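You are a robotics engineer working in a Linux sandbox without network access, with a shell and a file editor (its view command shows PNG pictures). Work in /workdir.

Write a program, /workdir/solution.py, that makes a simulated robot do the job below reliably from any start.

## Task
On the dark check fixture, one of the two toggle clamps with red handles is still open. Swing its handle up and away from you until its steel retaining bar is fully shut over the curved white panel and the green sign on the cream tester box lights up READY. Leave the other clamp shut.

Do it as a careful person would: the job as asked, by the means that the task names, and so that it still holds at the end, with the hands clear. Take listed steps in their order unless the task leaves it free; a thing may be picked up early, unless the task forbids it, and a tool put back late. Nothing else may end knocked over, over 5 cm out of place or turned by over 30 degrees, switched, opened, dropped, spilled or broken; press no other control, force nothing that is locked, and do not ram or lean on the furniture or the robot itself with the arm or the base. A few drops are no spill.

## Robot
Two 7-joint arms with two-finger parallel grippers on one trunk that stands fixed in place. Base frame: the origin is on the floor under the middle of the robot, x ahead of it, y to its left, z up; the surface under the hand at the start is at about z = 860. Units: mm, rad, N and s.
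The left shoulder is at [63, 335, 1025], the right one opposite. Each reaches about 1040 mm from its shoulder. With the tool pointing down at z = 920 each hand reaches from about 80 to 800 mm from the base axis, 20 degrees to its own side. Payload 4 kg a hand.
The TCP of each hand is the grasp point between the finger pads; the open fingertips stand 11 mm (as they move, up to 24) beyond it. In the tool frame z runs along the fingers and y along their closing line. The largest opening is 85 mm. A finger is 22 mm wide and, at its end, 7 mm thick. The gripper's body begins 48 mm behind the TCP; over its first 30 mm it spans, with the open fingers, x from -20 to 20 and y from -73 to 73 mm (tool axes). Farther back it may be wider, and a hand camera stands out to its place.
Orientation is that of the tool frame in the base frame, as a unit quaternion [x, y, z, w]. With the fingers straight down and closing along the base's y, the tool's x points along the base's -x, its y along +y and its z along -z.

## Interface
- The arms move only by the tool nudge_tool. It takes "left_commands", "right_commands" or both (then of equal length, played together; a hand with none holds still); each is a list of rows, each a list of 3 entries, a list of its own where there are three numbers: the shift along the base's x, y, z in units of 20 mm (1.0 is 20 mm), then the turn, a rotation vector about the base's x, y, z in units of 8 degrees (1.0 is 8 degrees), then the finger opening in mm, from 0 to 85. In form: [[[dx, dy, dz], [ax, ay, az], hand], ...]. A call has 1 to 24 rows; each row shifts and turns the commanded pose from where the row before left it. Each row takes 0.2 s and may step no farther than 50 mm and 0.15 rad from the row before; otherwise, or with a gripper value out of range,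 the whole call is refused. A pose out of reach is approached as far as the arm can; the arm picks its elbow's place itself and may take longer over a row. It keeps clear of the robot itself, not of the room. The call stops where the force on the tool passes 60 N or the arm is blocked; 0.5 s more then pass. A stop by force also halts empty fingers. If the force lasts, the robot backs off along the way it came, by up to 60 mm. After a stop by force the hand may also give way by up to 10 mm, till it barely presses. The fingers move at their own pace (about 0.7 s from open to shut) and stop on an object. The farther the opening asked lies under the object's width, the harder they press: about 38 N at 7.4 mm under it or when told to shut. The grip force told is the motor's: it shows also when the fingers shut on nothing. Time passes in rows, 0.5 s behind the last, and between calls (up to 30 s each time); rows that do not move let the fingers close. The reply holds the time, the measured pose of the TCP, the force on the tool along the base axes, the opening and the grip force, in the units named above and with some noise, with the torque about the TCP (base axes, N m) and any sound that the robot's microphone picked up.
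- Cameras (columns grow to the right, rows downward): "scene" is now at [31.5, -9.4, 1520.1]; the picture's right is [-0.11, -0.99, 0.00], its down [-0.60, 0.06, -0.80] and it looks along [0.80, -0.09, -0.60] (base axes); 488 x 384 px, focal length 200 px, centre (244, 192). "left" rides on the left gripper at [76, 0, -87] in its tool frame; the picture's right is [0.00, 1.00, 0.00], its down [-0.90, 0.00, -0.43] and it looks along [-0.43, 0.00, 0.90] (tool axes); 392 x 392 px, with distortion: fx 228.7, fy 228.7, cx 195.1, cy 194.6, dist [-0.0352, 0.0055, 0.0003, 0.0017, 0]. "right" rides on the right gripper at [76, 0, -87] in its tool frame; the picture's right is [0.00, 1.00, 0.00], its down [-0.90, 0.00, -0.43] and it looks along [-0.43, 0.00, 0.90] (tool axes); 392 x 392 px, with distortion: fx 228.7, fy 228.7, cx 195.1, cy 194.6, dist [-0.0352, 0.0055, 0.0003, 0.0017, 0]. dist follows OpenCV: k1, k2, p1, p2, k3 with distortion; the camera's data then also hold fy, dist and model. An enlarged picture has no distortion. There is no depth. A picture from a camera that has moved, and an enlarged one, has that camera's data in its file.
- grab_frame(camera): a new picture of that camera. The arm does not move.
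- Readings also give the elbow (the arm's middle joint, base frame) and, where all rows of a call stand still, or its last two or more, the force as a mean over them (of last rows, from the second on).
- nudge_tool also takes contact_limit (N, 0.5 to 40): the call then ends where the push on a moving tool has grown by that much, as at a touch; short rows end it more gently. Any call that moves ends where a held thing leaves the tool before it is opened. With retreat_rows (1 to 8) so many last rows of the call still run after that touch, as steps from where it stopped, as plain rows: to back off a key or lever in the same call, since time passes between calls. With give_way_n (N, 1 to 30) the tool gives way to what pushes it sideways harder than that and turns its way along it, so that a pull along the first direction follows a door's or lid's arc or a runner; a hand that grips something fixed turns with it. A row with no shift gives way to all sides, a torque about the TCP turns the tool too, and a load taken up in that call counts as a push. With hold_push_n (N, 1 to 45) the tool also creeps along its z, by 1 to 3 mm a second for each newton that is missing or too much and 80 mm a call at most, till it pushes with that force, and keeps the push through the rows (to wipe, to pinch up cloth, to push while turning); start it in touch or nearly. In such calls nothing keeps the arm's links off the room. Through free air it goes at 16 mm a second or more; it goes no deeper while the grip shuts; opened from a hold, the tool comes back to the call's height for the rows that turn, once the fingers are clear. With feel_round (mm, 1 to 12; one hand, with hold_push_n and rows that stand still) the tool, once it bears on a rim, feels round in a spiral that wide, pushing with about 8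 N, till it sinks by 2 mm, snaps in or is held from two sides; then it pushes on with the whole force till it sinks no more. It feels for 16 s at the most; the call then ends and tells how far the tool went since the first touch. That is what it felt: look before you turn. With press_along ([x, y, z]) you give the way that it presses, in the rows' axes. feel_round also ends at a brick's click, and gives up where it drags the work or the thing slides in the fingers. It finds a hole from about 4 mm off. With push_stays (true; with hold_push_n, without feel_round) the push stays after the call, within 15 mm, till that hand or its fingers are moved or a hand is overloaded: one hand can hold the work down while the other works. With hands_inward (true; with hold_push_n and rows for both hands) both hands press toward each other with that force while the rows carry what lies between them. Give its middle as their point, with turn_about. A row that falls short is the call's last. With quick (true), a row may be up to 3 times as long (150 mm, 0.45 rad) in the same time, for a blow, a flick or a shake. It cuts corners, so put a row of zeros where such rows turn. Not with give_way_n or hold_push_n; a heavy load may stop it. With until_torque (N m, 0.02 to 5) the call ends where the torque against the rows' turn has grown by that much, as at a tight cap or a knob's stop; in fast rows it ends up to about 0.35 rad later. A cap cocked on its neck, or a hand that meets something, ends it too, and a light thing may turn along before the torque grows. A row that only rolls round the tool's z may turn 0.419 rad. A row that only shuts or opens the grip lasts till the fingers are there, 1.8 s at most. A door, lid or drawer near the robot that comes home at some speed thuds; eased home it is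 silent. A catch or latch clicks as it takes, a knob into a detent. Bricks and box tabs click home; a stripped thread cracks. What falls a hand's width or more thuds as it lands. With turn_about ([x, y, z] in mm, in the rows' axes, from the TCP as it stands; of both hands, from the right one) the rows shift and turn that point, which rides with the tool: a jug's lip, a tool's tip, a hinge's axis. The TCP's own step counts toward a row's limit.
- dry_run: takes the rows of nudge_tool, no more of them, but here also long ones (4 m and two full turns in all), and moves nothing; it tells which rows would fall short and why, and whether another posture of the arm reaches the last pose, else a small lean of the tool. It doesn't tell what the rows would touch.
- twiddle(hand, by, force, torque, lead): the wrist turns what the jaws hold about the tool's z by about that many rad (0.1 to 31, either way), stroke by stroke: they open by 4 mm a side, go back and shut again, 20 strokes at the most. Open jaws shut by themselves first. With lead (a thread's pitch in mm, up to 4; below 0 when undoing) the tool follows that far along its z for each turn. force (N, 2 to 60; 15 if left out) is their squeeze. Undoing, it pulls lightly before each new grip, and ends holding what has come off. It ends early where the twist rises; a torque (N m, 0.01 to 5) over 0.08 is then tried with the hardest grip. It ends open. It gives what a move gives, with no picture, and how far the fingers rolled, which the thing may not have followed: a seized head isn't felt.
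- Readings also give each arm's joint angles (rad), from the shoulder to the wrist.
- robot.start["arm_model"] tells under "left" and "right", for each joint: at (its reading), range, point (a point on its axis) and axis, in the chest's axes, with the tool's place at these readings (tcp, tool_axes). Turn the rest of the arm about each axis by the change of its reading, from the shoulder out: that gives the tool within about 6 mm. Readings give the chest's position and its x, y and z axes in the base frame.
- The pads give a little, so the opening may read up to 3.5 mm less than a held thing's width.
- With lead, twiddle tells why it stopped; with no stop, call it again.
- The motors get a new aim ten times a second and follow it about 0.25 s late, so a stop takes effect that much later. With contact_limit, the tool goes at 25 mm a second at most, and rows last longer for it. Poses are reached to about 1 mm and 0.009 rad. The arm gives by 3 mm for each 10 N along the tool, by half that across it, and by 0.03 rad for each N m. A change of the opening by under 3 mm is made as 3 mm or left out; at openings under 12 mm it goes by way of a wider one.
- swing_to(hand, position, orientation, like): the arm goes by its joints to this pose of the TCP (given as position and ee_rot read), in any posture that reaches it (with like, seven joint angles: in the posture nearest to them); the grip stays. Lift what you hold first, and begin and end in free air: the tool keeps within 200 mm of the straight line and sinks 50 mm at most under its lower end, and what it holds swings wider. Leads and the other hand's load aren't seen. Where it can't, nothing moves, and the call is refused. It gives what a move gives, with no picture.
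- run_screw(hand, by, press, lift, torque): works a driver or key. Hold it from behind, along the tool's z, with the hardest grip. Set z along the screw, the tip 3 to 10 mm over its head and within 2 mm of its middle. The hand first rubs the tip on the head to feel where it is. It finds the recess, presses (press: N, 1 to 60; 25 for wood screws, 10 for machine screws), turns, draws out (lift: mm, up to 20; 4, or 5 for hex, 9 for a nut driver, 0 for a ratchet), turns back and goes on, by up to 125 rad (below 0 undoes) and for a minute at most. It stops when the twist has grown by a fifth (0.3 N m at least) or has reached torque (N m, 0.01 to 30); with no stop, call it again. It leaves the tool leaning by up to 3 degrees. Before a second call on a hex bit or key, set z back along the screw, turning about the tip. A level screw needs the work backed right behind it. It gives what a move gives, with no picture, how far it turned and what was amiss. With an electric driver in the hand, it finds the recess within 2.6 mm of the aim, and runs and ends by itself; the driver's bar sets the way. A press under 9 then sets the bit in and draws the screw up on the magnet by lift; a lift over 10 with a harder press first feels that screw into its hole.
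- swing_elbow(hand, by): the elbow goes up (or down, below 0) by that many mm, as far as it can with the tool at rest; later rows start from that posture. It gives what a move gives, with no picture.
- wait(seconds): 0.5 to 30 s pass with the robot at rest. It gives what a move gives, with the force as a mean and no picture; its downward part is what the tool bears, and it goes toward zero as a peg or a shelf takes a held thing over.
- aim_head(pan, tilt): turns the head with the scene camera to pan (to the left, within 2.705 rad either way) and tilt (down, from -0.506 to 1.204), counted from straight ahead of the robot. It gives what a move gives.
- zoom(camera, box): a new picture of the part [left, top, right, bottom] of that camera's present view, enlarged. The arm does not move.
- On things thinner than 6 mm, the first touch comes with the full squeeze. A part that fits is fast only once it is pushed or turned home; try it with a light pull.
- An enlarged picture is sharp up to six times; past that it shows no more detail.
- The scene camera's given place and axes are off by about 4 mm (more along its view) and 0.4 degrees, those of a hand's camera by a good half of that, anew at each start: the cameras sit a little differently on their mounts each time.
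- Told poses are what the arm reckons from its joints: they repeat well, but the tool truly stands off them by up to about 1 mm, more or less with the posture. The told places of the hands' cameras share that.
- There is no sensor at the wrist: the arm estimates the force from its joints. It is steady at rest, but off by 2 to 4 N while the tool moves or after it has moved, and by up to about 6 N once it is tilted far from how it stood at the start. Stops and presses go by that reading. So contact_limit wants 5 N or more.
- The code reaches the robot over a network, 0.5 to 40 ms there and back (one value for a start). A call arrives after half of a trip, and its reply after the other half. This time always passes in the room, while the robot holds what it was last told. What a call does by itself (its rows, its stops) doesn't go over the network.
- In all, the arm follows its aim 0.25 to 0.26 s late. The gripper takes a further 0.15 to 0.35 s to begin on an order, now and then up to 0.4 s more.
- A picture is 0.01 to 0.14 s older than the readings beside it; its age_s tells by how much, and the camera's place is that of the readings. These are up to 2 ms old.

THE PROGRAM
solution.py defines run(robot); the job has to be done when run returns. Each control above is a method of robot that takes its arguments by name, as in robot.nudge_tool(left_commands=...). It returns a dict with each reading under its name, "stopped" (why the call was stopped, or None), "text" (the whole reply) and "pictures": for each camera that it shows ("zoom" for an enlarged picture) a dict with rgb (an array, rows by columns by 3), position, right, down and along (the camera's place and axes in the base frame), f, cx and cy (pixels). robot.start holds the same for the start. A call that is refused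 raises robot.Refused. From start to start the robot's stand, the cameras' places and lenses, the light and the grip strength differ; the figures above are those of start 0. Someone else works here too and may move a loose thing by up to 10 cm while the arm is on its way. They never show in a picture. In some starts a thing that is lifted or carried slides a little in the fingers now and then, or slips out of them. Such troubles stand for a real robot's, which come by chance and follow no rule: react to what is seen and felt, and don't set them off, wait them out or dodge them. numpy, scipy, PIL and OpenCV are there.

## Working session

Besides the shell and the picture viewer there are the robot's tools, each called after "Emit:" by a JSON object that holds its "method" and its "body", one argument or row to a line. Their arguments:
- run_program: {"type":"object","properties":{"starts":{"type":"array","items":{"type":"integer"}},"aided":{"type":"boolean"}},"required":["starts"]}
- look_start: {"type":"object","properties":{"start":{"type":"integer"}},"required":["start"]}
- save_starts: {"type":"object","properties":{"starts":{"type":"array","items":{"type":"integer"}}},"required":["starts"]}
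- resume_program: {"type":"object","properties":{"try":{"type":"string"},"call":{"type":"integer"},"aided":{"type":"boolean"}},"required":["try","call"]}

Start 0 reads:
t: 0.0
left_position: [345.0, 147.3, 1187.0]
left_ee_rot: [0.001, 1.0, 0.0, -0.001]
left_wrist_force: [0.0, 0.0, 0.0]
left_ft_torque: [0.0, 0.0, 0.0]
left_width: 85.2
left_finger_force: 0.1
left_joint angles: [0.536, 0.07, -0.031, 1.335, 0.002, 1.738, 2.576]
left_elbow: [87.9, 319.9, 1445.1]
right_position: [335.1, -170.4, 1211.8]
right_ee_rot: [0.0, 1.0, 0.0, 0.0]
right_wrist_force: [0.0, 0.0, 0.0]
right_ft_torque: [0.0, 0.0, 0.0]
right_width: 85.2
right_finger_force: 0.0
right_joint angles: [0.517, 0.031, -0.007, 1.295, 0.0, 1.815, 2.62]
right_elbow: [74.2, -328.0, 1445.0]
chest position: [0.1, -0.1, 1025.0]
chest axes: [[1.0, -0.0002, 0.0], [0.0002, 1.0, 0.0], [0.0, 0.0, 1.0]]
head pan, tilt: [-0.106, 0.642]
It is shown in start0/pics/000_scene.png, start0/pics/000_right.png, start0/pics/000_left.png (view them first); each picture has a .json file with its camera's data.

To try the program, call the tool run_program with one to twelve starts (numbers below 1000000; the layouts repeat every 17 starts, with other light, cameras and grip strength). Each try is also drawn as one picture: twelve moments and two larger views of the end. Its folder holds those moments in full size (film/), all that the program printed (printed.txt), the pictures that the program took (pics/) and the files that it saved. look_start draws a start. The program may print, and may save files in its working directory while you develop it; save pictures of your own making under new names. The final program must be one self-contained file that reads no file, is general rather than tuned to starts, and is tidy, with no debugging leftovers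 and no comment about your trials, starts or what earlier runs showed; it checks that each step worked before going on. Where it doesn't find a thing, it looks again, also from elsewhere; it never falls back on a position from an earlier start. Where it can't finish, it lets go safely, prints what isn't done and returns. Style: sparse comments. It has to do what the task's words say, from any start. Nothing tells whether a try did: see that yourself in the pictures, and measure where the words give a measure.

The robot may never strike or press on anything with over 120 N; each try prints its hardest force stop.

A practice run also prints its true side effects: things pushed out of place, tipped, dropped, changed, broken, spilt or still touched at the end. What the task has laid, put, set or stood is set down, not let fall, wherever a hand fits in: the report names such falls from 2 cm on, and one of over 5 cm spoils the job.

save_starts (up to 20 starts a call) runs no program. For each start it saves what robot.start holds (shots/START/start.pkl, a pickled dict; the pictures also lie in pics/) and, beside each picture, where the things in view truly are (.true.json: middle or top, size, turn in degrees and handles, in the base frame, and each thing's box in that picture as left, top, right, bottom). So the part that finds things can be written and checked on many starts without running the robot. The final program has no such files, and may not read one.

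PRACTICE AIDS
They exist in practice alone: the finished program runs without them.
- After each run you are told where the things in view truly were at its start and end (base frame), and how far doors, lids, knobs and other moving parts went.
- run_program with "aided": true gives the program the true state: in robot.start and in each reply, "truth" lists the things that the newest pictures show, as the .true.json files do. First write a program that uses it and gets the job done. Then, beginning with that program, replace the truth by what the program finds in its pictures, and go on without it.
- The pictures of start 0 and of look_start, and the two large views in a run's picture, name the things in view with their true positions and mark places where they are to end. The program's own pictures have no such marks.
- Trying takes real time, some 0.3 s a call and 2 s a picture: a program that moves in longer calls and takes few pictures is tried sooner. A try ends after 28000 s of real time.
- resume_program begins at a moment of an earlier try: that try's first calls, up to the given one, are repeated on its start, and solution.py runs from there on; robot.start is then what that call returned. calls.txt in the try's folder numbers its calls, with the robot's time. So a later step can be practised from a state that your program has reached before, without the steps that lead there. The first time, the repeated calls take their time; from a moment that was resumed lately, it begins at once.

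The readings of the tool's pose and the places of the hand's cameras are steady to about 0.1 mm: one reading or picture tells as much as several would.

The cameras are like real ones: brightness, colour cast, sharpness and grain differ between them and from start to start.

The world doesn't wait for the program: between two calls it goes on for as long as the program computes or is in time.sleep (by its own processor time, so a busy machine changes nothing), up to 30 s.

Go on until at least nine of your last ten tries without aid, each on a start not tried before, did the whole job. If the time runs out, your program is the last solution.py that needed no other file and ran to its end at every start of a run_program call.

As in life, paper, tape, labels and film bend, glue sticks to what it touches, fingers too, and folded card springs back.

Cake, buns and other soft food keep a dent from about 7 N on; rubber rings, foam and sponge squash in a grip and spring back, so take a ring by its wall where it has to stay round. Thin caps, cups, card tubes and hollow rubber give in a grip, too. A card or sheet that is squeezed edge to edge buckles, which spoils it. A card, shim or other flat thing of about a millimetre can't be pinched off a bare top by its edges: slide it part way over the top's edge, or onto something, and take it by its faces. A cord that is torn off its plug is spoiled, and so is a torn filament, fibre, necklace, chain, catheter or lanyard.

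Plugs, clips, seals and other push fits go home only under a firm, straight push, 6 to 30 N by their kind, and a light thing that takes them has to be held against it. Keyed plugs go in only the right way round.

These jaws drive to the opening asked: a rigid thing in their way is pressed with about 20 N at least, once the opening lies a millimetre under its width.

```bash
cd /workdir; ls -laR . | head -50; for f in start0/pics/*.json; do echo $f; cat $f; echo; done; nproc; python3 -V
```

```text
.:
total 16
drwxr-xr-x  4 agent agent 4096 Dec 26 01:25 .
drwxr-xr-x 22 root  root  4096 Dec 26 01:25 ..
drwxr-xr-x  2 agent agent 4096 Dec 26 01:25 pics
drwxr-xr-x  3 agent agent 4096 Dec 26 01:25 start0

./pics:
total 8
drwxr-xr-x 2 agent agent 4096 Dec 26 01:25 .
drwxr-xr-x 4 agent agent 4096 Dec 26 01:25 ..

./start0:
total 12
drwxr-xr-x 3 agent agent 4096 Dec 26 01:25 .
drwxr-xr-x 4 agent agent 4096 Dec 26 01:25 ..
drwxr-xr-x 2 agent agent 4096 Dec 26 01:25 pics

./start0/pics:
total 636
drwxr-xr-x 2 agent agent   4096 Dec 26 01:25 .
drwxr-xr-x 3 agent agent   4096 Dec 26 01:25 ..
-rw-r--r-- 1 agent agent    272 Jan  1  1970 000_left.json
-rw-r--r-- 1 agent agent 153179 Jan  1  1970 000_left.png
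-rw-r--r-- 1 agent agent    273 Jan  1  1970 000_right.json
-rw-r--r-- 1 agent agent 219354 Jan  1  1970 000_right.png
-rw-r--r-- 1 agent agent    194 Jan  1  1970 000_scene.json
-rw-r--r-- 1 agent agent 253272 Jan  1  1970 000_scene.png
start0/pics/000_left.json
{"position": [269.5, 147.3, 1274.4], "right": [0.0014, 1.0, -0.001], "down": [0.9027, -0.0009, 0.4302], "along": [0.4302, -0.0015, -0.9027], "f": 228.7, "cx": 195.1, "cy": 194.6, "fy": 228.7, "dist": [-0.0352, 0.0055, 0.0003, 0.0017, 0], "model": "radial", "age_s": 0.045}
start0/pics/000_right.json
{"position": [260.5, -170.9, 1299.0], "right": [-0.0007, 1.0, -0.0008], "down": [0.9022, 0.001, 0.4313], "along": [0.4313, -0.0004, -0.9022], "f": 228.7, "cx": 195.1, "cy": 194.6, "fy": 228.7, "dist": [-0.0352, 0.0055, 0.0003, 0.0017, 0], "model": "radial", "age_s": 0.046}
start0/pics/000_scene.json
{"position": [31.5, -9.4, 1520.1], "right": [-0.1065, -0.9943, 0.0], "down": [-0.596, 0.0639, -0.8004], "along": [0.7959, -0.0853, -0.5995], "f": 200.3, "cx": 244.0, "cy": 192.0, "age_s": 0.051}
2
Python 3.13.15
```

View /workdir/start0/pics/000_scene.png

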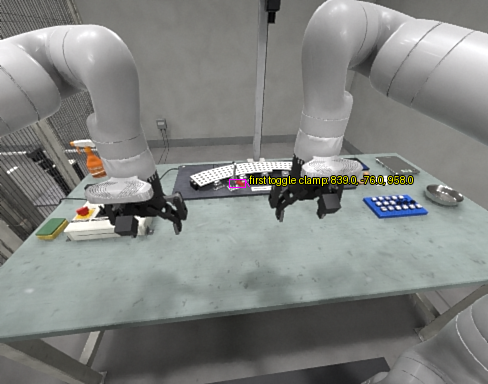

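View /workdir/start0/pics/000_right.png

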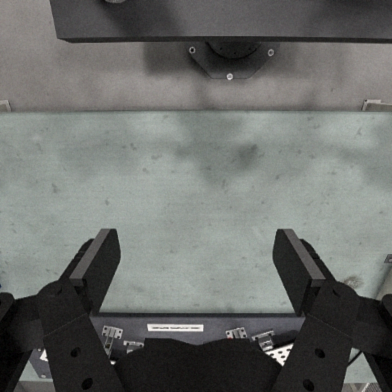

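View /workdir/start0/pics/000_left.png

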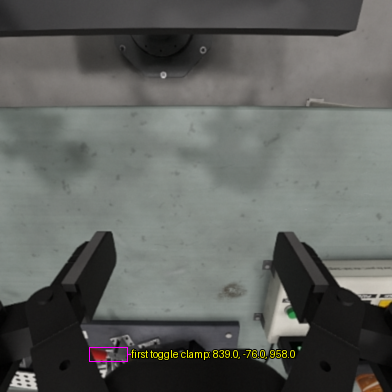

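Emit:
{"method": "save_starts", "body": {
  "starts": [0,1,2,3,4,5,6,7,8,9,10,11,12,13,14,15,16]
}}

```text
shots/0: start.pkl, pics/000_scene.true.json, pics/000_right.true.json, pics/000_left.true.json
shots/1: start.pkl, pics/000_scene.true.json, pics/000_right.true.json, pics/000_left.true.json
shots/2: start.pkl, pics/000_scene.true.json, pics/000_right.true.json, pics/000_left.true.json
shots/3: start.pkl, pics/000_scene.true.json, pics/000_right.true.json, pics/000_left.true.json
shots/4: start.pkl, pics/000_scene.true.json, pics/000_right.true.json, pics/000_left.true.json
shots/5: start.pkl, pics/000_scene.true.json, pics/000_right.true.json, pics/000_left.true.json
shots/6: start.pkl, pics/000_scene.true.json, pics/000_right.true.json, pics/000_left.true.json
shots/7: start.pkl, pics/000_scene.true.json, pics/000_right.true.json, pics/000_left.true.json
shots/8: start.pkl, pics/000_scene.true.json, pics/000_right.true.json, pics/000_left.true.json
shots/9: start.pkl, pics/000_scene.true.json, pics/000_right.true.json, pics/000_left.true.json
shots/10: start.pkl, pics/000_scene.true.json, pics/000_right.true.json, pics/000_left.true.json
shots/11: start.pkl, pics/000_scene.true.json, pics/000_right.true.json, pics/000_left.true.json
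shots/12: start.pkl, pics/000_scene.true.json, pics/000_right.true.json, pics/000_left.true.json
shots/13: start.pkl, pics/000_scene.true.json, pics/000_right.true.json, pics/000_left.true.json
shots/14: start.pkl, pics/000_scene.true.json, pics/000_right.true.json, pics/000_left.true.json
shots/15: start.pkl, pics/000_scene.true.json, pics/000_right.true.json, pics/000_left.true.json
shots/16: start.pkl, pics/000_scene.true.json, pics/000_right.true.json, pics/000_left.true.json
```

Emit:
{"method": "look_start", "body": {
  "start": 1
}}

```text
t: 0.0
left_position: [356.4, 120.6, 1149.6]
left_ee_rot: [0.0, 1.0, 0.0, 0.0]
left_wrist_force: [0.0, 0.0, 0.0]
left_ft_torque: [0.0, 0.0, 0.0]
left_width: 85.1
left_finger_force: 0.1
left_joint angles: [0.513, 0.12, -0.113, 1.398, 0.014, 1.623, 2.515]
left_elbow: [106.1, 310.1, 1443.3]
right_position: [422.0, -182.0, 1149.7]
right_ee_rot: [0.0, 1.0, 0.001, 0.0]
right_wrist_force: [0.0, 0.0, 0.0]
right_ft_torque: [0.0, 0.0, 0.0]
right_width: 85.1
right_finger_force: 0.0
right_joint angles: [-0.117, 0.244, -0.681, 1.302, 0.152, 1.648, 2.606]
right_elbow: [155.7, -348.0, 1434.0]
chest position: [0.1, -0.1, 1024.8]
chest axes: [[1.0, -0.0002, 0.0], [0.0002, 1.0, 0.0], [0.0, 0.0, 1.0]]
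head pan, tilt: [-0.063, 0.71]
pictures: runs/002_start1/pics/000_scene.png, runs/002_start1/pics/000_right.png, runs/002_start1/pics/000_left.png
```

```bash
cd /workdir; for i in 0 1 2 3; do cat shots/$i/pics/000_scene.true.json; echo; done; ls shots/0 shots/0/pics; python3 -c "
import pickle
d=pickle.load(open('shots/0/start.pkl','rb'))
for k,v in d.items():
    if k=='pictures':
        for c,p in v.items(): print(c,{a:(b if a!='rgb' else b.shape) for a,b in p.items()})
    else: print(k,v)
"
```

```text
{"time_s": 0.0, "things": [{"name": "first toggle clamp", "centre": [839.0, -76.0, 958.0], "handles": [[819.0, -83.0, 967.0]], "moves": "turns", "axis": [0.31, -0.95, 0.0], "pivot": [924.0, -49.0, 920.0], "now": 70.0, "shut_open": [0.0, 70.0], "box": [229, 179, 245, 187]}]}
{"time_s": 0.0, "things": [{"name": "first toggle clamp", "centre": [789.0, -26.0, 958.0], "handles": [[769.0, -33.0, 967.0]], "moves": "turns", "axis": [0.31, -0.95, 0.0], "pivot": [874.0, 1.0, 920.0], "now": 70.0, "shut_open": [0.0, 70.0], "box": [229, 172, 244, 181]}]}
{"time_s": 0.0, "things": [{"name": "first toggle clamp", "centre": [789.0, 24.0, 958.0], "handles": [[769.0, 17.0, 967.0]], "moves": "turns", "axis": [0.31, -0.95, 0.0], "pivot": [874.0, 52.0, 920.0], "now": 70.0, "shut_open": [0.0, 70.0], "box": [281, 222, 295, 234]}, {"name": "green check button", "centre": [670.0, 465.0, 935.0], "handles": [[670.0, 465.0, 940.0]], "moves": "slides", "axis": [0.0, 0.0, -1.0], "now": -0.0, "shut_open": [0.0, 4.0]}]}
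{"time_s": 0.0, "things": [{"name": "first toggle clamp", "centre": [839.0, -76.0, 958.0], "handles": [[819.0, -83.0, 967.0]], "moves": "turns", "axis": [0.31, -0.95, 0.0], "pivot": [924.0, -48.0, 920.0], "now": 70.0, "shut_open": [0.0, 70.0], "box": [260, 232, 277, 242]}]}
shots/0:
pics
start.pkl

shots/0/pics:
000_left.json
000_left.png
000_left.true.json
000_right.json
000_right.png
000_right.true.json
000_scene.json
000_scene.png
000_scene.true.json
stopped None
text t: 0.0
left_position: [345.0, 147.3, 1187.0]
left_ee_rot: [0.001, 1.0, 0.0, -0.001]
left_wrist_force: [0.0, 0.0, 0.0]
left_ft_torque: [0.0, 0.0, 0.0]
left_width: 85.2
left_finger_force: 0.1
left_joint angles: [0.536, 0.07, -0.031, 1.335, 0.002, 1.738, 2.576]
left_elbow: [87.9, 319.9, 1445.1]
right_position: [335.1, -170.4, 1211.8]
right_ee_rot: [0.0, 1.0, 0.0, 0.0]
right_wrist_force: [0.0, 0.0, 0.0]
right_ft_torque: [0.0, 0.0, 0.0]
right_width: 85.2
right_finger_force: 0.0
right_joint angles: [0.517, 0.031, -0.007, 1.295, 0.0, 1.815, 2.62]
right_elbow: [74.2, -328.0, 1445.0]
chest position: [0.1, -0.1, 1025.0]
chest axes: [[1.0, -0.0002, 0.0], [0.0002, 1.0, 0.0], [0.0, 0.0, 1.0]]
head pan, tilt: [-0.106, 0.642]
t 0.0
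left_position [345.0, 147.3, 1187.0]
left_ee_rot [0.001, 1.0, 0.0, -0.001]
left_wrist_force [0.0, 0.0, 0.0]
left_ft_torque [0.0, 0.0, 0.0]
left_width 85.2
left_finger_force 0.1
left_joint angles [0.536, 0.07, -0.031, 1.335, 0.002, 1.738, 2.576]
left_elbow [87.9, 319.9, 1445.1]
right_position [335.1, -170.4, 1211.8]
right_ee_rot [0.0, 1.0, 0.0, 0.0]
right_wrist_force [0.0, 0.0, 0.0]
right_ft_torque [0.0, 0.0, 0.0]
right_width 85.2
right_finger_force 0.0
right_joint angles [0.517, 0.031, -0.007, 1.295, 0.0, 1.815, 2.62]
right_elbow [74.2, -328.0, 1445.0]
chest position [0.1, -0.1, 1025.0]
chest axes [[1.0, -0.0002, 0.0], [0.0002, 1.0, 0.0], [0.0, 0.0, 1.0]]
head pan, tilt [-0.106, 0.642]
scene {'position': array([  31.5,   -9.4, 1520.1]), 'right': array([-0.1065, -0.9943,  0.    ]), 'down': array([-0.596 ,  0.0639, -0.8004]), 'along': array([ 0.7959, -0.0853, -0.5995]), 'f': 200.3, 'cx': 244.0, 'cy': 192.0, 'age_s': 0.051, 'rgb': (384, 488, 3)}
right {'position': array([ 260.5, -170.9, 1299. ]), 'right': array([-7.e-04,  1.e+00, -8.e-04]), 'down': array([0.9022, 0.001 , 0.4313]), 'along': array([ 4.313e-01, -4.000e-04, -9.022e-01]), 'f': 228.7, 'cx': 195.1, 'cy': 194.6, 'fy': 228.7, 'dist': array([-0.0352,  0.0055,  0.0003,  0.0017,  0.    ]), 'model': 'radial', 'age_s': 0.046, 'rgb': (392, 392, 3)}
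left {'position': array([ 269.5,  147.3, 1274.4]), 'right': array([ 0.0014,  1.    , -0.001 ]), 'down': array([ 9.027e-01, -9.000e-04,  4.302e-01]), 'along': array([ 0.4302, -0.0015, -0.9027]), 'f': 228.7, 'cx': 195.1, 'cy': 194.6, 'fy': 228.7, 'dist': array([-0.0352,  0.0055,  0.0003,  0.0017,  0.    ]), 'model': 'radial', 'age_s': 0.045, 'rgb': (392, 392, 3)}
arm_model {'left': {'at': [0.53634, 0.06964, -0.03142, 1.33535, 0.00122, 1.73748, 2.57541], 'range': [[-3.05433, 3.05433], [-2.19911, 2.19911], [-3.05433, 3.05433], [0.03491, 2.53073], [-3.05433, 3.05433], [-2.04204, 2.04204], [-3.05433, 3.05433]], 'point': [[60.0, 330.0, -128.4], [62.7, 334.6, 0.0], [78.6, 332.6, 209.9], [87.7, 319.8, 419.8], [257.7, 204.0, 454.2], [345.7, 147.7, 471.7], [345.4, 147.5, 304.2]], 'axis': [[0.0, 0.0, -1.0], [0.5109, 0.8596, 0.0], [0.0598, -0.0355, 0.9976], [0.5376, 0.8432, -0.0022], [0.8319, -0.5299, 0.1651], [0.5374, 0.8433, -0.0009], [-0.0013, -0.0003, -1.0]], 'slides': [False, False, False, False, False, False, False], 'tcp': [345.2, 147.4, 162.2], 'tool_axes': [[-1.0, 0.0011, 0.0013], [0.0011, 1.0, -0.0003], [-0.0013, -0.0003, -1.0]]}, 'right': {'at': [0.51574, 0.03159, -0.00663, 1.29503, 0.00035, 1.81514, 2.62009], 'range': [[-3.05433, 3.05433], [-2.19911, 2.19911], [-3.05433, 3.05433], [0.03491, 2.53073], [-3.05433, 3.05433], [-2.04204, 2.04204], [-3.05433, 3.05433]], 'point': [[60.0, -330.0, -128.4], [62.7, -334.7, 0.0], [71.6, -336.9, 210.3], [74.2, -328.1, 420.6], [246.3, -221.7, 470.9], [335.3, -170.3, 496.5], [335.2, -170.2, 329.0]], 'axis': [[0.0, 0.0, 1.0], [-0.4932, 0.8699, 0.0], [-0.0275, -0.0156, -0.9995], [-0.499, 0.8666, 0.0002], [-0.841, -0.4842, -0.2416], [-0.4989, 0.8667, -0.0002], [0.0001, 0.0003, 1.0]], 'slides': [False, False, False, False, False, False, False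], 'tcp': [335.2, -170.2, 187.0], 'tool_axes': [[-1.0, -0.0008, 0.0001], [-0.0008, 1.0, -0.0003], [-0.0001, -0.0003, -1.0]]}}
```

```bash
cd /workdir; python3 -c "
from PIL import Image
ims=[Image.open(f'shots/{i}/pics/000_scene.png') for i in range(17)]
W=Image.new('RGB',(488*3,384*3))
for i in range(9): W.paste(ims[i],(488*(i%3),384*(i//3)))
W.save('pics/m0.png')
W=Image.new('RGB',(488*3,384*3))
for i in range(9,17): W.paste(ims[i],(488*((i-9)%3),384*((i-9)//3)))
W.save('pics/m1.png')
"
```

```text
(no output)
```

View /workdir/pics/m0.png

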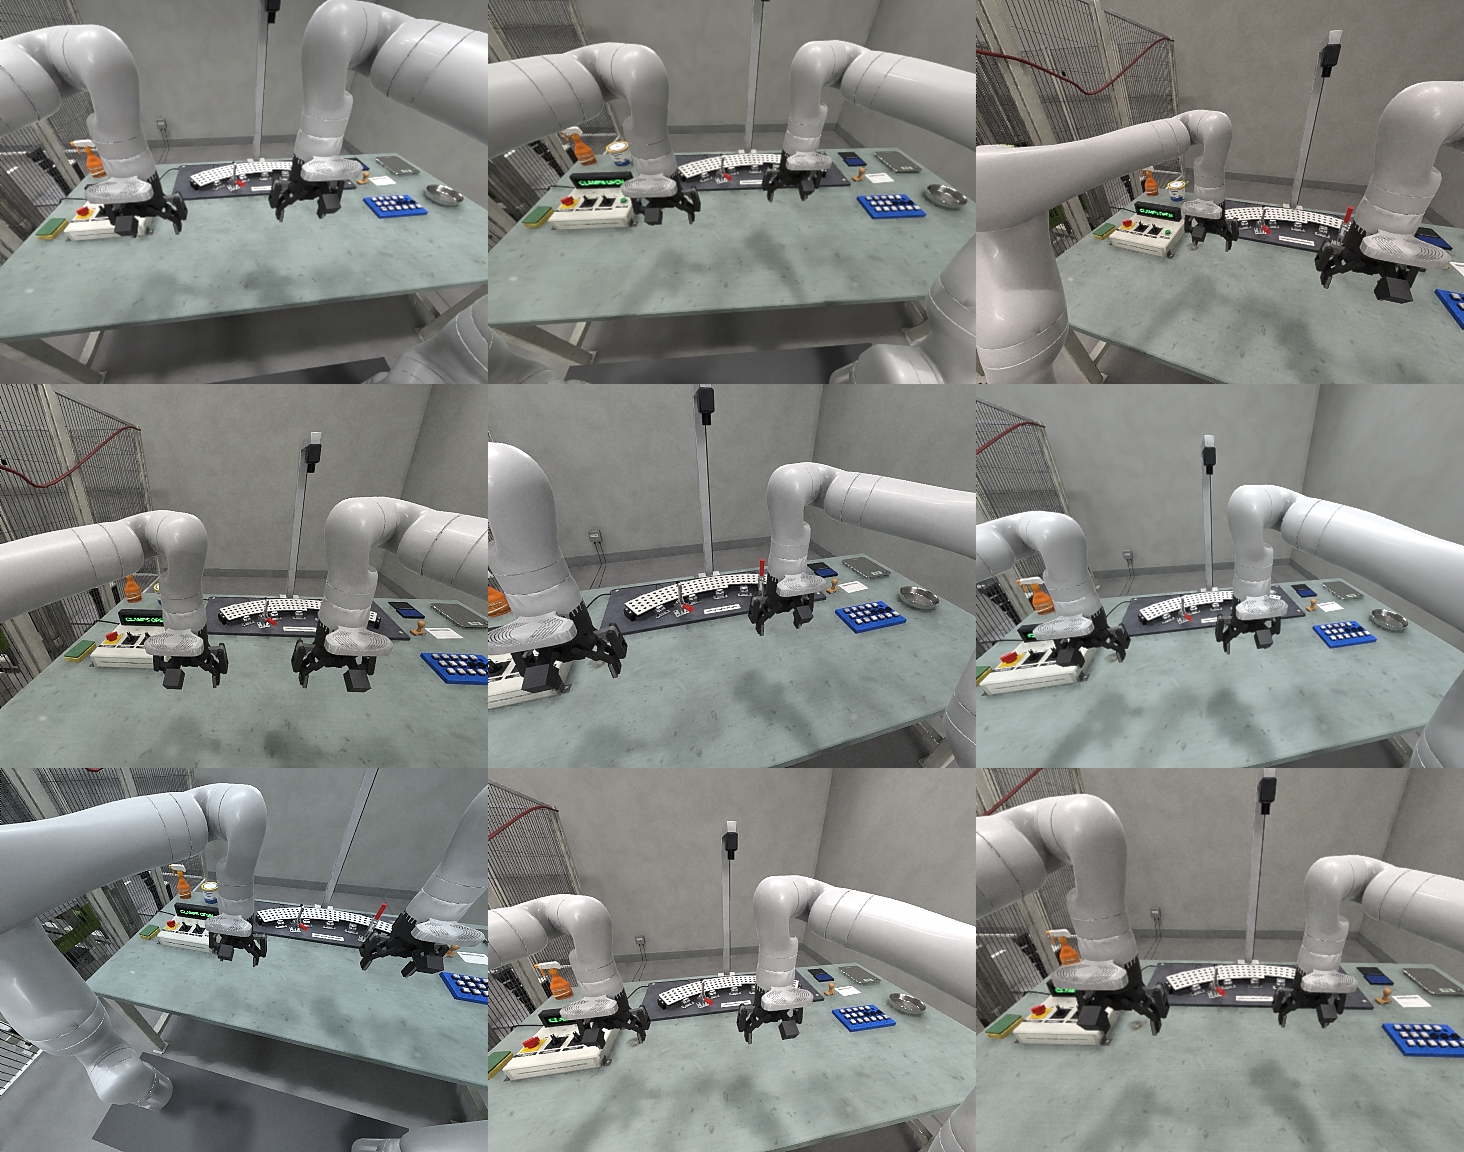

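View /workdir/pics/m1.png

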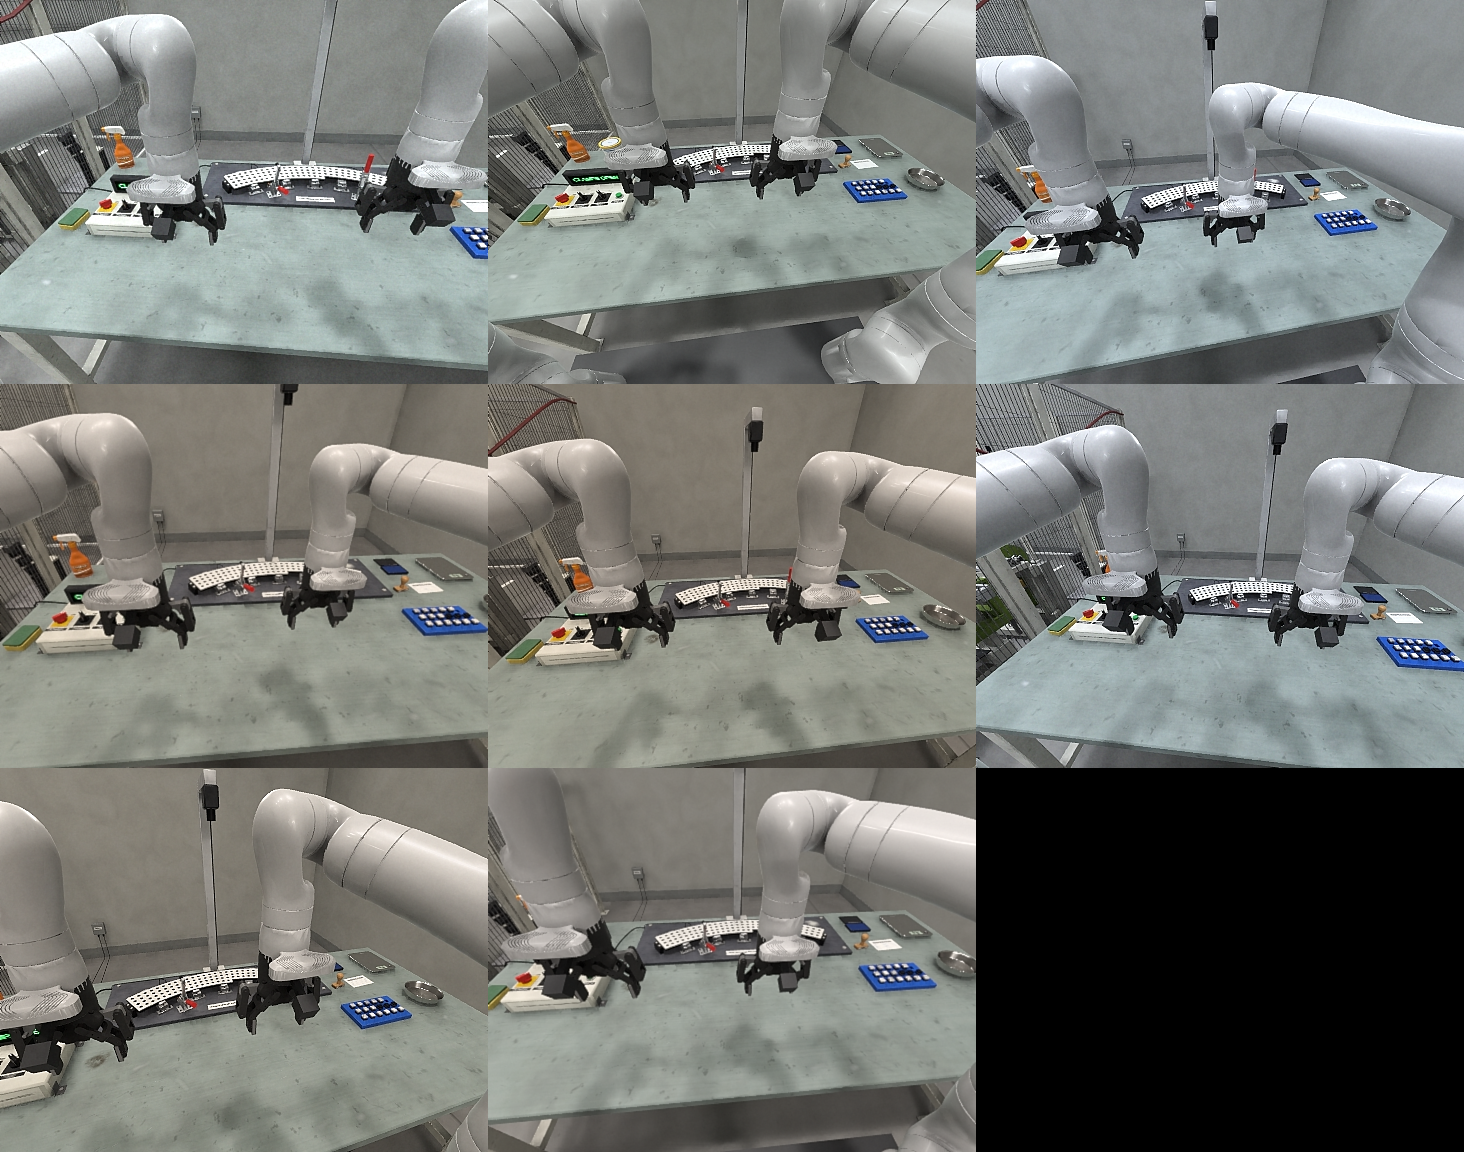

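```bash
cd /workdir; python3 -c "
import json,pickle,numpy as np
for i in range(17):
    d=pickle.load(open(f'shots/{i}/start.pkl','rb'))
    s={}
    for c in ['scene','left','right']:
        for t in json.load(open(f'shots/{i}/pics/000_{c}.true.json'))['things']: s[t['name']]=t
    t=s.get('first toggle clamp')
    print(i,list(s), t and (t['handles'],t['pivot'],t['axis'],t['now']), d['left_position'],d['right_position'],d['head pan, tilt'],d['pictures']['scene']['f'],d['pictures']['scene']['rgb'].shape,d['pictures']['left']['f'], d['chest position'])
"
```

```text
0 ['first toggle clamp'] ([[819.0, -83.0, 967.0]], [924.0, -49.0, 920.0], [0.31, -0.95, 0.0], 70.0) [345.0, 147.3, 1187.0] [335.1, -170.4, 1211.8] [-0.106, 0.642] 200.3 (384, 488, 3) 228.7 [0.1, -0.1, 1025.0]
1 ['first toggle clamp'] ([[769.0, -33.0, 967.0]], [874.0, 1.0, 920.0], [0.31, -0.95, 0.0], 70.0) [356.4, 120.6, 1149.6] [422.0, -182.0, 1149.7] [-0.063, 0.71] 198.8 (384, 488, 3) 228.7 [0.1, -0.1, 1024.8]
2 ['first toggle clamp', 'green check button'] ([[769.0, 17.0, 967.0]], [874.0, 52.0, 920.0], [0.31, -0.95, 0.0], 70.0) [429.7, 163.2, 1150.0] [344.7, -149.7, 1193.0] [0.272, 0.487] 194.0 (384, 488, 3) 228.7 [0.4, 0.0, 1024.9]
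3 ['first toggle clamp'] ([[819.0, -83.0, 967.0]], [924.0, -48.0, 920.0], [0.31, -0.95, 0.0], 70.0) [354.3, 125.9, 1149.8] [345.8, -147.7, 1170.9] [0.045, 0.422] 210.7 (384, 488, 3) 228.7 [0.1, -0.0, 1024.8]
4 ['first toggle clamp'] ([[769.0, -33.0, 967.0]], [874.0, 2.0, 920.0], [0.31, -0.95, 0.0], 70.0) [341.3, 158.6, 1183.3] [400.0, -228.0, 1149.8] [-0.255, 0.529] 235.1 (384, 488, 3) 228.7 [-0.0, 0.0, 1024.8]
5 ['first toggle clamp'] ([[769.0, 17.0, 967.0]], [874.0, 51.0, 920.0], [0.31, -0.95, 0.0], 70.0) [405.7, 217.6, 1150.2] [351.8, -132.5, 1188.8] [-0.169, 0.456] 188.7 (384, 488, 3) 228.7 [-0.1, 0.0, 1024.9]
6 ['first toggle clamp'] ([[819.0, -83.0, 967.0]], [924.0, -49.0, 920.0], [0.31, -0.95, 0.0], 70.0) [356.5, 119.7, 1149.8] [391.1, -241.3, 1171.5] [0.239, 0.801] 184.3 (384, 488, 3) 228.7 [-0.1, 0.2, 1024.9]
7 ['first toggle clamp', 'test programme switch'] ([[769.0, -33.0, 967.0]], [874.0, 1.0, 920.0], [0.31, -0.95, 0.0], 70.0) [416.4, 195.6, 1150.2] [342.5, -156.0, 1181.0] [-0.173, 0.449] 189.7 (384, 488, 3) 228.7 [0.1, -0.1, 1024.9]
8 ['first toggle clamp'] ([[769.0, 17.0, 967.0]], [874.0, 51.0, 920.0], [0.31, -0.95, 0.0], 70.0) [334.4, 172.7, 1216.3] [424.3, -176.6, 1150.0] [0.028, 0.513] 231.3 (384, 488, 3) 228.7 [-0.0, -0.1, 1024.7]
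9 ['first toggle clamp'] ([[819.0, -83.0, 967.0]], [924.0, -49.0, 920.0], [0.31, -0.95, 0.0], 70.0) [349.8, 139.3, 1179.2] [389.1, -244.9, 1192.8] [0.07, 0.628] 245.8 (384, 488, 3) 228.7 [-0.0, 0.1, 1024.8]
10 ['first toggle clamp'] ([[769.0, -33.0, 967.0]], [874.0, 1.0, 920.0], [0.31, -0.95, 0.0], 70.0) [359.5, 111.5, 1192.7] [342.3, -156.2, 1199.7] [-0.119, 0.759] 188.9 (384, 488, 3) 228.7 [-0.1, -0.1, 1024.8]
11 ['first toggle clamp'] ([[769.0, 17.0, 967.0]], [874.0, 51.0, 920.0], [0.31, -0.95, 0.0], 70.0) [333.1, 174.7, 1183.0] [363.4, -97.7, 1149.6] [-0.161, 0.583] 189.9 (384, 488, 3) 228.7 [-0.0, 0.0, 1024.7]
12 ['first toggle clamp'] ([[819.0, -83.0, 967.0]], [924.0, -49.0, 920.0], [0.31, -0.95, 0.0], 70.0) [353.3, 128.7, 1183.8] [420.5, -186.9, 1149.6] [-0.066, 0.567] 241.4 (384, 488, 3) 228.7 [0.1, 0.1, 1024.9]
13 ['first toggle clamp'] ([[769.0, -33.0, 967.0]], [874.0, 1.0, 920.0], [0.31, -0.95, 0.0], 70.0) [338.6, 162.1, 1208.2] [334.0, -173.0, 1196.5] [-0.093, 0.517] 196.2 (384, 488, 3) 228.7 [0.0, -0.0, 1024.9]
14 ['first toggle clamp'] ([[769.0, 17.0, 967.0]], [874.0, 51.0, 920.0], [0.31, -0.95, 0.0], 70.0) [324.0, 192.0, 1226.6] [352.7, -130.4, 1191.0] [0.094, 0.517] 192.3 (384, 488, 3) 228.7 [0.1, -0.1, 1024.8]
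15 ['first toggle clamp'] ([[769.0, -33.0, 967.0]], [874.0, 1.0, 920.0], [0.31, -0.95, 0.0], 70.0) [350.6, 137.1, 1212.0] [332.2, -175.6, 1229.1] [-0.278, 0.49] 236.3 (384, 488, 3) 228.7 [0.2, -0.1, 1024.7]
16 ['first toggle clamp'] ([[769.0, 17.0, 967.0]], [874.0, 51.0, 920.0], [0.31, -0.95, 0.0], 70.0) [322.8, 192.3, 1202.9] [356.7, -119.4, 1149.7] [-0.084, 0.695] 225.0 (384, 488, 3) 228.7 [-0.1, -0.1, 1024.8]
```

```bash
cd /workdir; cat > solution.py <<'EOF'
import numpy as np, pickle
from PIL import Image
from scipy.spatial.transform import Rotation as R

def save(r, name):
    for c, p in r['pictures'].items():
        Image.fromarray(p['rgb']).save(f'{name}_{c}.png')

def run(robot):
    s = robot.start
    print(s.get('truth'))
    r = robot.nudge_tool(left_commands=[[[0,1,0],[0,0,0],85]]*8, right_commands=[[[0,-1.5,0],[0,0,0],85]]*8)
    print(r['text'])
    print(r.keys(), r['pictures'].keys())
    r = robot.aim_head(pan=-0.15, tilt=0.6)
    print(r['text'])
    r = robot.grab_frame(camera='scene')
    print(r['text'])
    print(r.get('truth'))
    r = robot.zoom(camera='scene', box=[160,140,350,230])
    print(r['text'], r.keys())
    print({k:(v if k!='rgb' else v.shape) for k,v in r['pictures']['zoom'].items()})
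    r = robot.zoom(camera='scene', box=[200,160,264,210])
    print({k:(v if k!='rgb' else v.shape) for k,v in r['pictures']['zoom'].items()})
    r = robot.zoom(camera='scene', box=[270,150,334,200])
    r = robot.zoom(camera='scene', box=[30,160,150,260])
EOF
```

```text
(no output)
```

Emit:
{"method": "run_program", "body": {
  "starts": [0],
  "aided": true
}}

```text
start 0: the program ran to its end; ended at 4 s after 7 calls; force stops 0; side effects: none; picture: runs/003_start0/film.png
truly, at the start (base frame, mm): first toggle clamp middle [839.0, -76.0, 958.0], turned to 70.0 degrees (shut 0.0, open 70.0)
truly, at the end (base frame, mm): first toggle clamp middle [839.0, -76.0, 958.0], turned to 70.0 degrees (shut 0.0, open 70.0)
truly, parts that move: first toggle clamp turns from 0 (shut) to 70 (open) degrees: 70 at the start, 70 to 70 on the way, 70 at the end
.0
right_joint angles: [1.286, -0.29, 1.14, 1.395, 0.272, 1.861, 3.06]
right_elbow: [37.0, -443.0, 1429.9]
left joints allow a turn about the tool's z of: [0.0, -6.109]
right joints allow a turn about the tool's z of: [6.283, -0.349]
chest position: [0.2, 0.0, 1025.0]
chest axes: [[1.0, 0.0, -0.0001], [0.0, 1.0, -0.0001], [0.0001, 0.0001, 1.0]]
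head pan, tilt: [-0.106, 0.642]
dict_keys(['stopped', 'text', 't', 'left_position', 'left_ee_rot', 'left_wrist_force', 'left_ft_torque', 'left_width', 'left_finger_force', 'left_joint angles', 'left_elbow', 'right_position', 'right_ee_rot', 'right_wrist_force', 'right_ft_torque', 'right_width', 'right_finger_force', 'right_joint angles', 'right_elbow', "left joints allow a turn about the tool's z of", "right joints allow a turn about the tool's z of", 'chest position', 'chest axes', 'head pan, tilt', 'truth', 'pictures']) dict_keys([])
t: 3.9
left_position: [344.9, 307.3, 1186.8]
left_ee_rot: [0.001, 1.0, 0.0, -0.001]
left_wrist_force: [-1.4, 1.1, -0.8]
left_ft_torque: [-0.06, -0.22, -0.04]
left_width: 85.2
left_finger_force: 0.1
left_joint angles: [0.293, -0.065, 0.199, 1.47, 0.012, 1.737, 3.051]
left_elbow: [36.9, 343.2, 1445.0]
right_position: [335.4, -410.2, 1211.9]
right_ee_rot: [0.0, 1.0, -0.001, 0.0]
right_wrist_force: [-1.9, 0.0, -0.4]
right_ft_torque: [-0.03, -0.3, 0.06]
right_width: 85.2
right_finger_force: 0.1
right_joint angles: [1.281, -0.288, 1.133, 1.396, 0.272, 1.859, 3.058]
right_elbow: [35.9, -442.0, 1430.0]
chest position: [0.1, -0.1, 1025.0]
chest axes: [[1.0, 0.0, 0.0], [0.0, 1.0, 0.0], [0.0, 0.0, 1.0]]
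head pan, tilt: [-0.148, 0.6]
taken
[{'name': 'first toggle clamp', 'centre': [839.0, -76.0, 958.0], 'handles': [[819.0, -83.0, 967.0]], 'moves': 'turns', 'axis': [0.31, -0.95, 0.0], 'pivot': [924.0, -49.0, 920.0], 'now': 70.0, 'shut_open': [0.0, 70.0]}]
2.57 times; it has an f, cx and cy of its own dict_keys(['stopped', 'text', '2.57 times; it has an f, cx and cy of its own', 'truth', 'pictures'])
{'position': array([  32.4,  -13.2, 1523.9]), 'right': array([-0.148, -0.989,  0.   ]), 'down': array([-0.559 ,  0.0837, -0.8249]), 'along': array([ 0.8158, -0.1221, -0.5653]), 'f': 514.3, 'cx': 215.7, 'cy': 210.0, 'age_s': 0.023, 'rgb': (384, 488, 3)}
{'position': array([  32.4,  -13.2, 1523.9]), 'right': array([-0.148, -0.989,  0.   ]), 'down': array([-0.559 ,  0.0837, -0.8249]), 'along': array([ 0.8158, -0.1221, -0.5653]), 'f': 1527.0, 'cx': 335.5, 'cy': 245.4, 'age_s': 0.053, 'rgb': (384, 488, 3)}
```

```bash
cd /workdir; ls -R runs/003_start0; cat runs/003_start0/calls.txt; python3 -c "
from PIL import Image
import glob
fs=sorted(glob.glob('runs/003_start0/pics/*.png'))
print(fs)
fs=[f for f in fs if 'zoom' in f]
W=Image.new('RGB',(488*2,384*2))
for i,f in enumerate(fs): W.paste(Image.open(f),(488*(i%2),384*(i//2)))
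W.resize((1464,1152),Image.LANCZOS).save('pics/m0.png')
"
```

```text
runs/003_start0:
calls.txt
film
film.png
pics
printed.txt
solution.py

runs/003_start0/film:
00_0s.png
01_0s.png
02_0s.png
03_4s.png
04_4s.png
05_4s.png
06_4s.png
07_4s.png
08_4s.png
09_4s.png
10_4s.png
11_4s.png

runs/003_start0/pics:
000_left.json
000_left.png
000_right.json
000_right.png
000_scene.json
000_scene.png
003_scene.json
003_scene.png
004_zoom.json
004_zoom.png
005_zoom.json
005_zoom.png
006_zoom.json
006_zoom.png
007_zoom.json
007_zoom.png
1 2.9 s nudge_tool
2 3.9 s aim_head
3 4.0 s grab_frame
4 4.0 s zoom
5 4.0 s zoom
6 4.1 s zoom
7 4.1 s zoom
['runs/003_start0/pics/000_left.png', 'runs/003_start0/pics/000_right.png', 'runs/003_start0/pics/000_scene.png', 'runs/003_start0/pics/003_scene.png', 'runs/003_start0/pics/004_zoom.png', 'runs/003_start0/pics/005_zoom.png', 'runs/003_start0/pics/006_zoom.png', 'runs/003_start0/pics/007_zoom.png']
```

View /workdir/pics/m0.png

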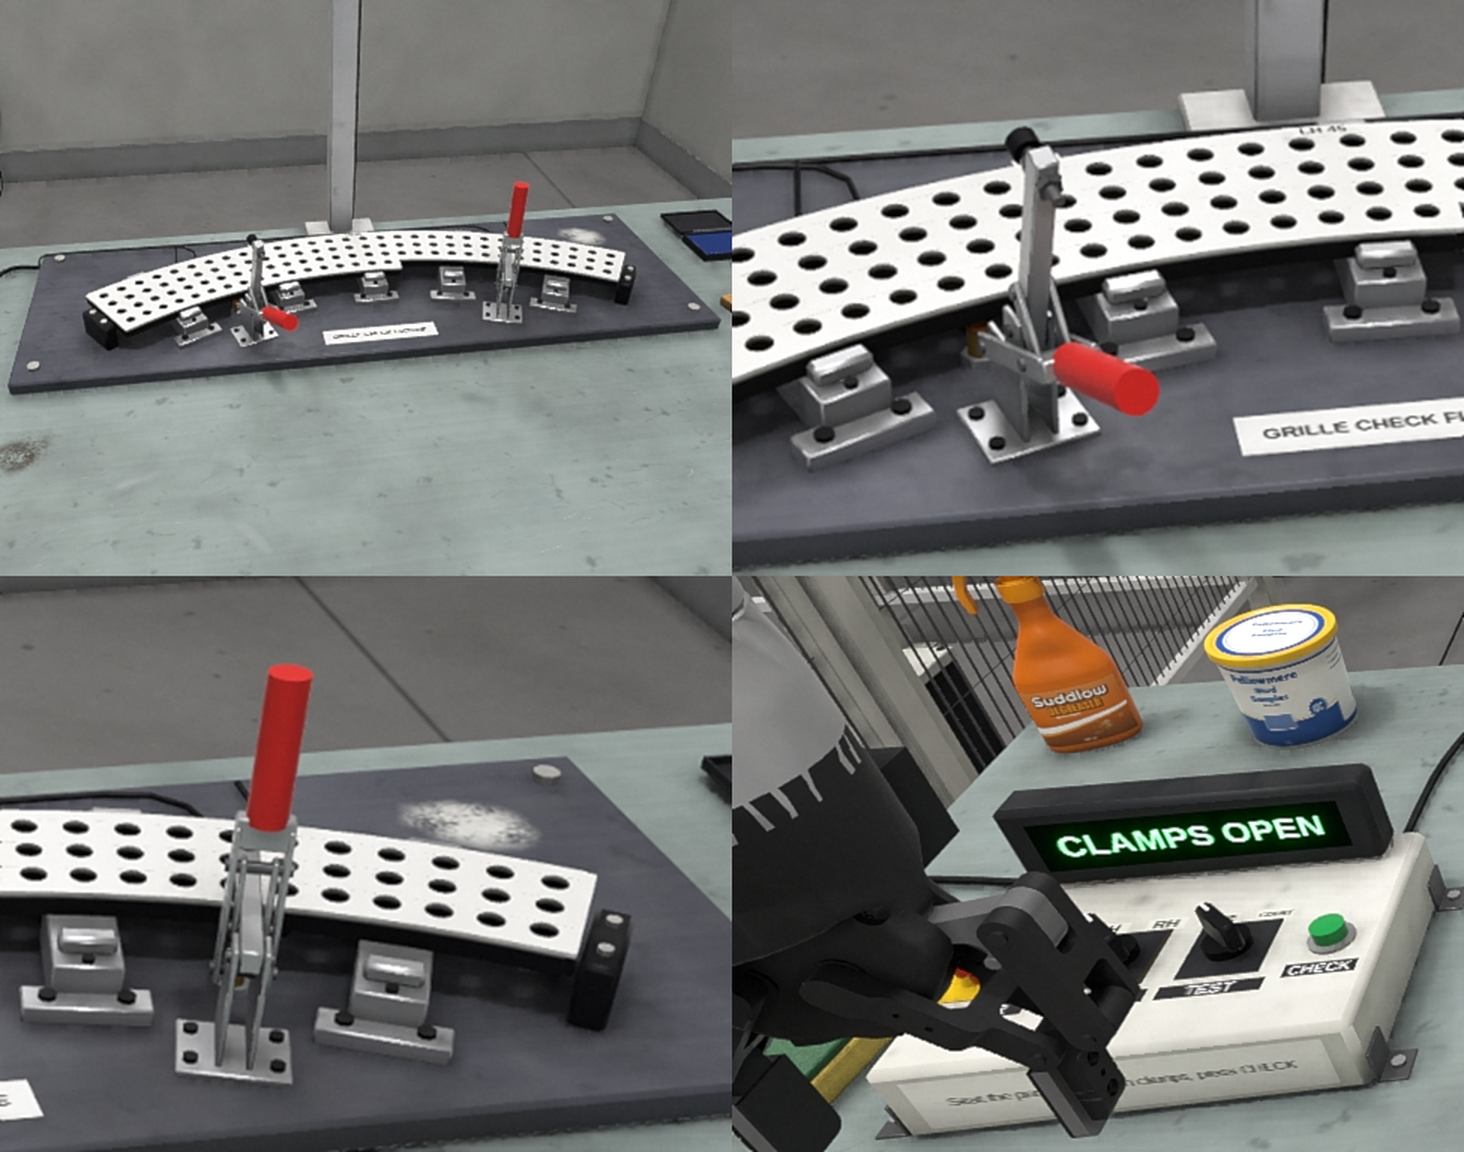

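View /workdir/runs/003_start0/film.png

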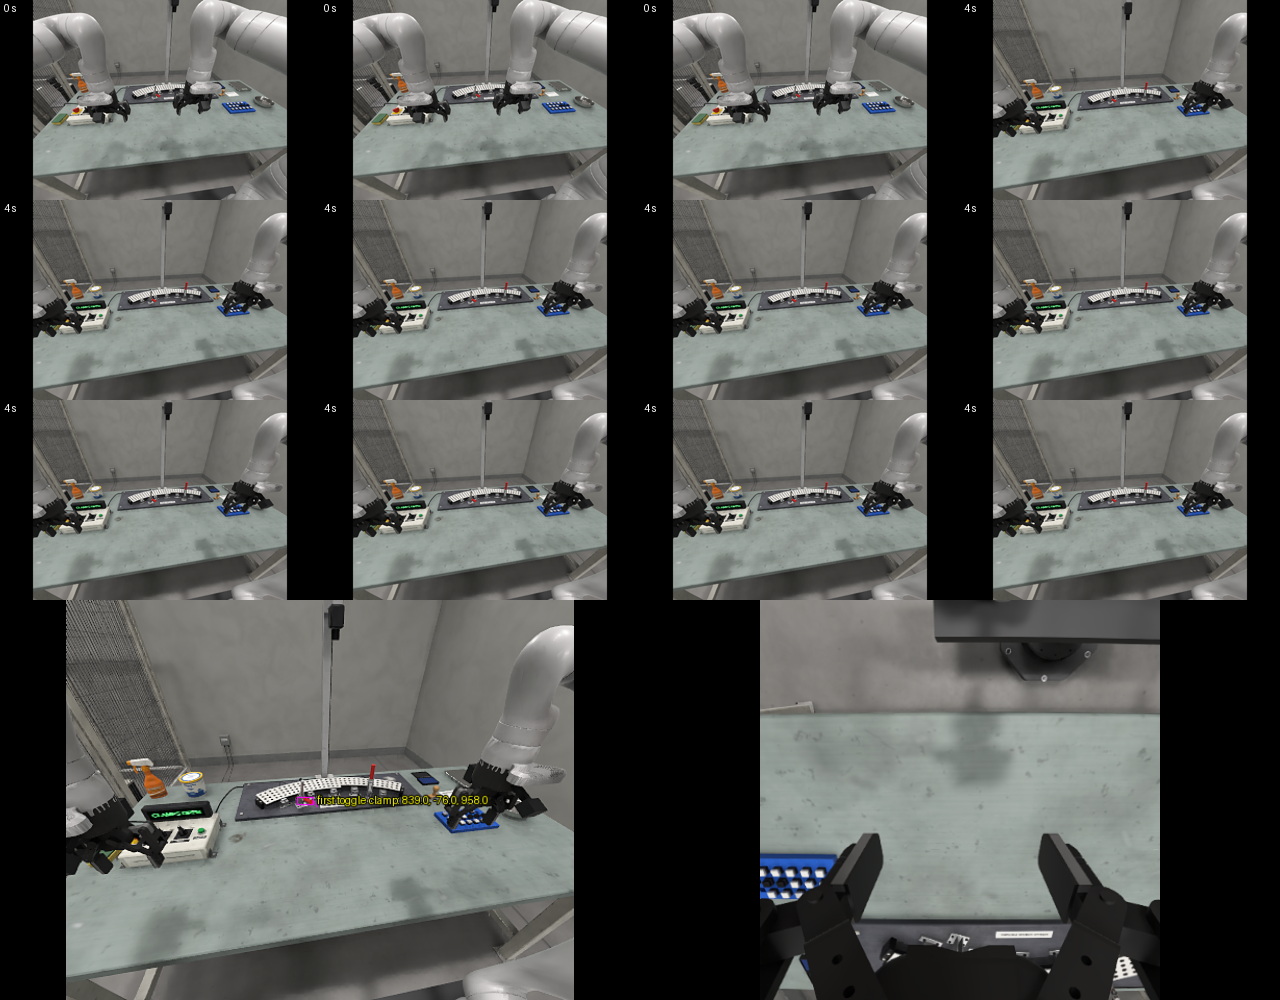

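```bash
cd /workdir; cat > solution.py <<'EOF'
import numpy as np, pickle
from PIL import Image
from scipy.spatial.transform import Rotation as R
UP=np.array([0,0,1.])
def frame(h,pitch):
    p=np.radians(pitch)
    z=h*np.cos(p)-UP*np.sin(p); x=h*np.sin(p)+UP*np.cos(p)
    return R.from_matrix(np.column_stack([x,np.cross(z,x),z]))
def rows(p0,r0,poses,w):
    out=[]
    for p,r in poses:
        d=p-p0; a=(r*r0.inv()).as_rotvec()
        n=max(1,int(np.ceil(max(np.linalg.norm(d)/35,np.linalg.norm(a)/0.12))))
        out+=[[list(d/n/20),list(np.degrees(a)/n/8),w]]*n
        p0,r0=p,r
    return out
def run(robot):
    s = robot.start
    t=[x for x in s['truth'] if 'clamp' in x['name']][0]
    H=np.array(t['handles'][0]); P=np.array(t['pivot'])
    h=P-H; h[2]=0; h/=np.linalg.norm(h)
    side=np.cross(UP,h)
    r=robot.swing_to(hand='right',position=list(H-h*170+UP*110),orientation=list(frame(h,20).as_quat()))
    print(r['text'])
    robot.grab_frame(camera='right'); robot.grab_frame(camera='scene')
    def go(p,q):
        nonlocal r
        r=robot.nudge_tool(right_commands=rows(np.array(r['right_position']),R.from_quat(r['right_ee_rot']),[(p,q)],85))
        print(r['text'], p, q.as_quat())
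        robot.grab_frame(camera='right')
    for yaw,dist,up,pitch in [(0,110,50,15),(40,110,50,15),(70,110,70,20),(-40,110,60,15),(-60,110,70,15),(0,110,50,15)]:
        hh=R.from_rotvec(UP*np.radians(yaw)).apply(h)
        go(H+h*30-hh*(dist+30)+UP*up,frame(hh,pitch))
        robot.zoom(camera='right',box=[98,78,294,274])
    robot.grab_frame(camera='scene')
EOF
```

```text
(no output)
```

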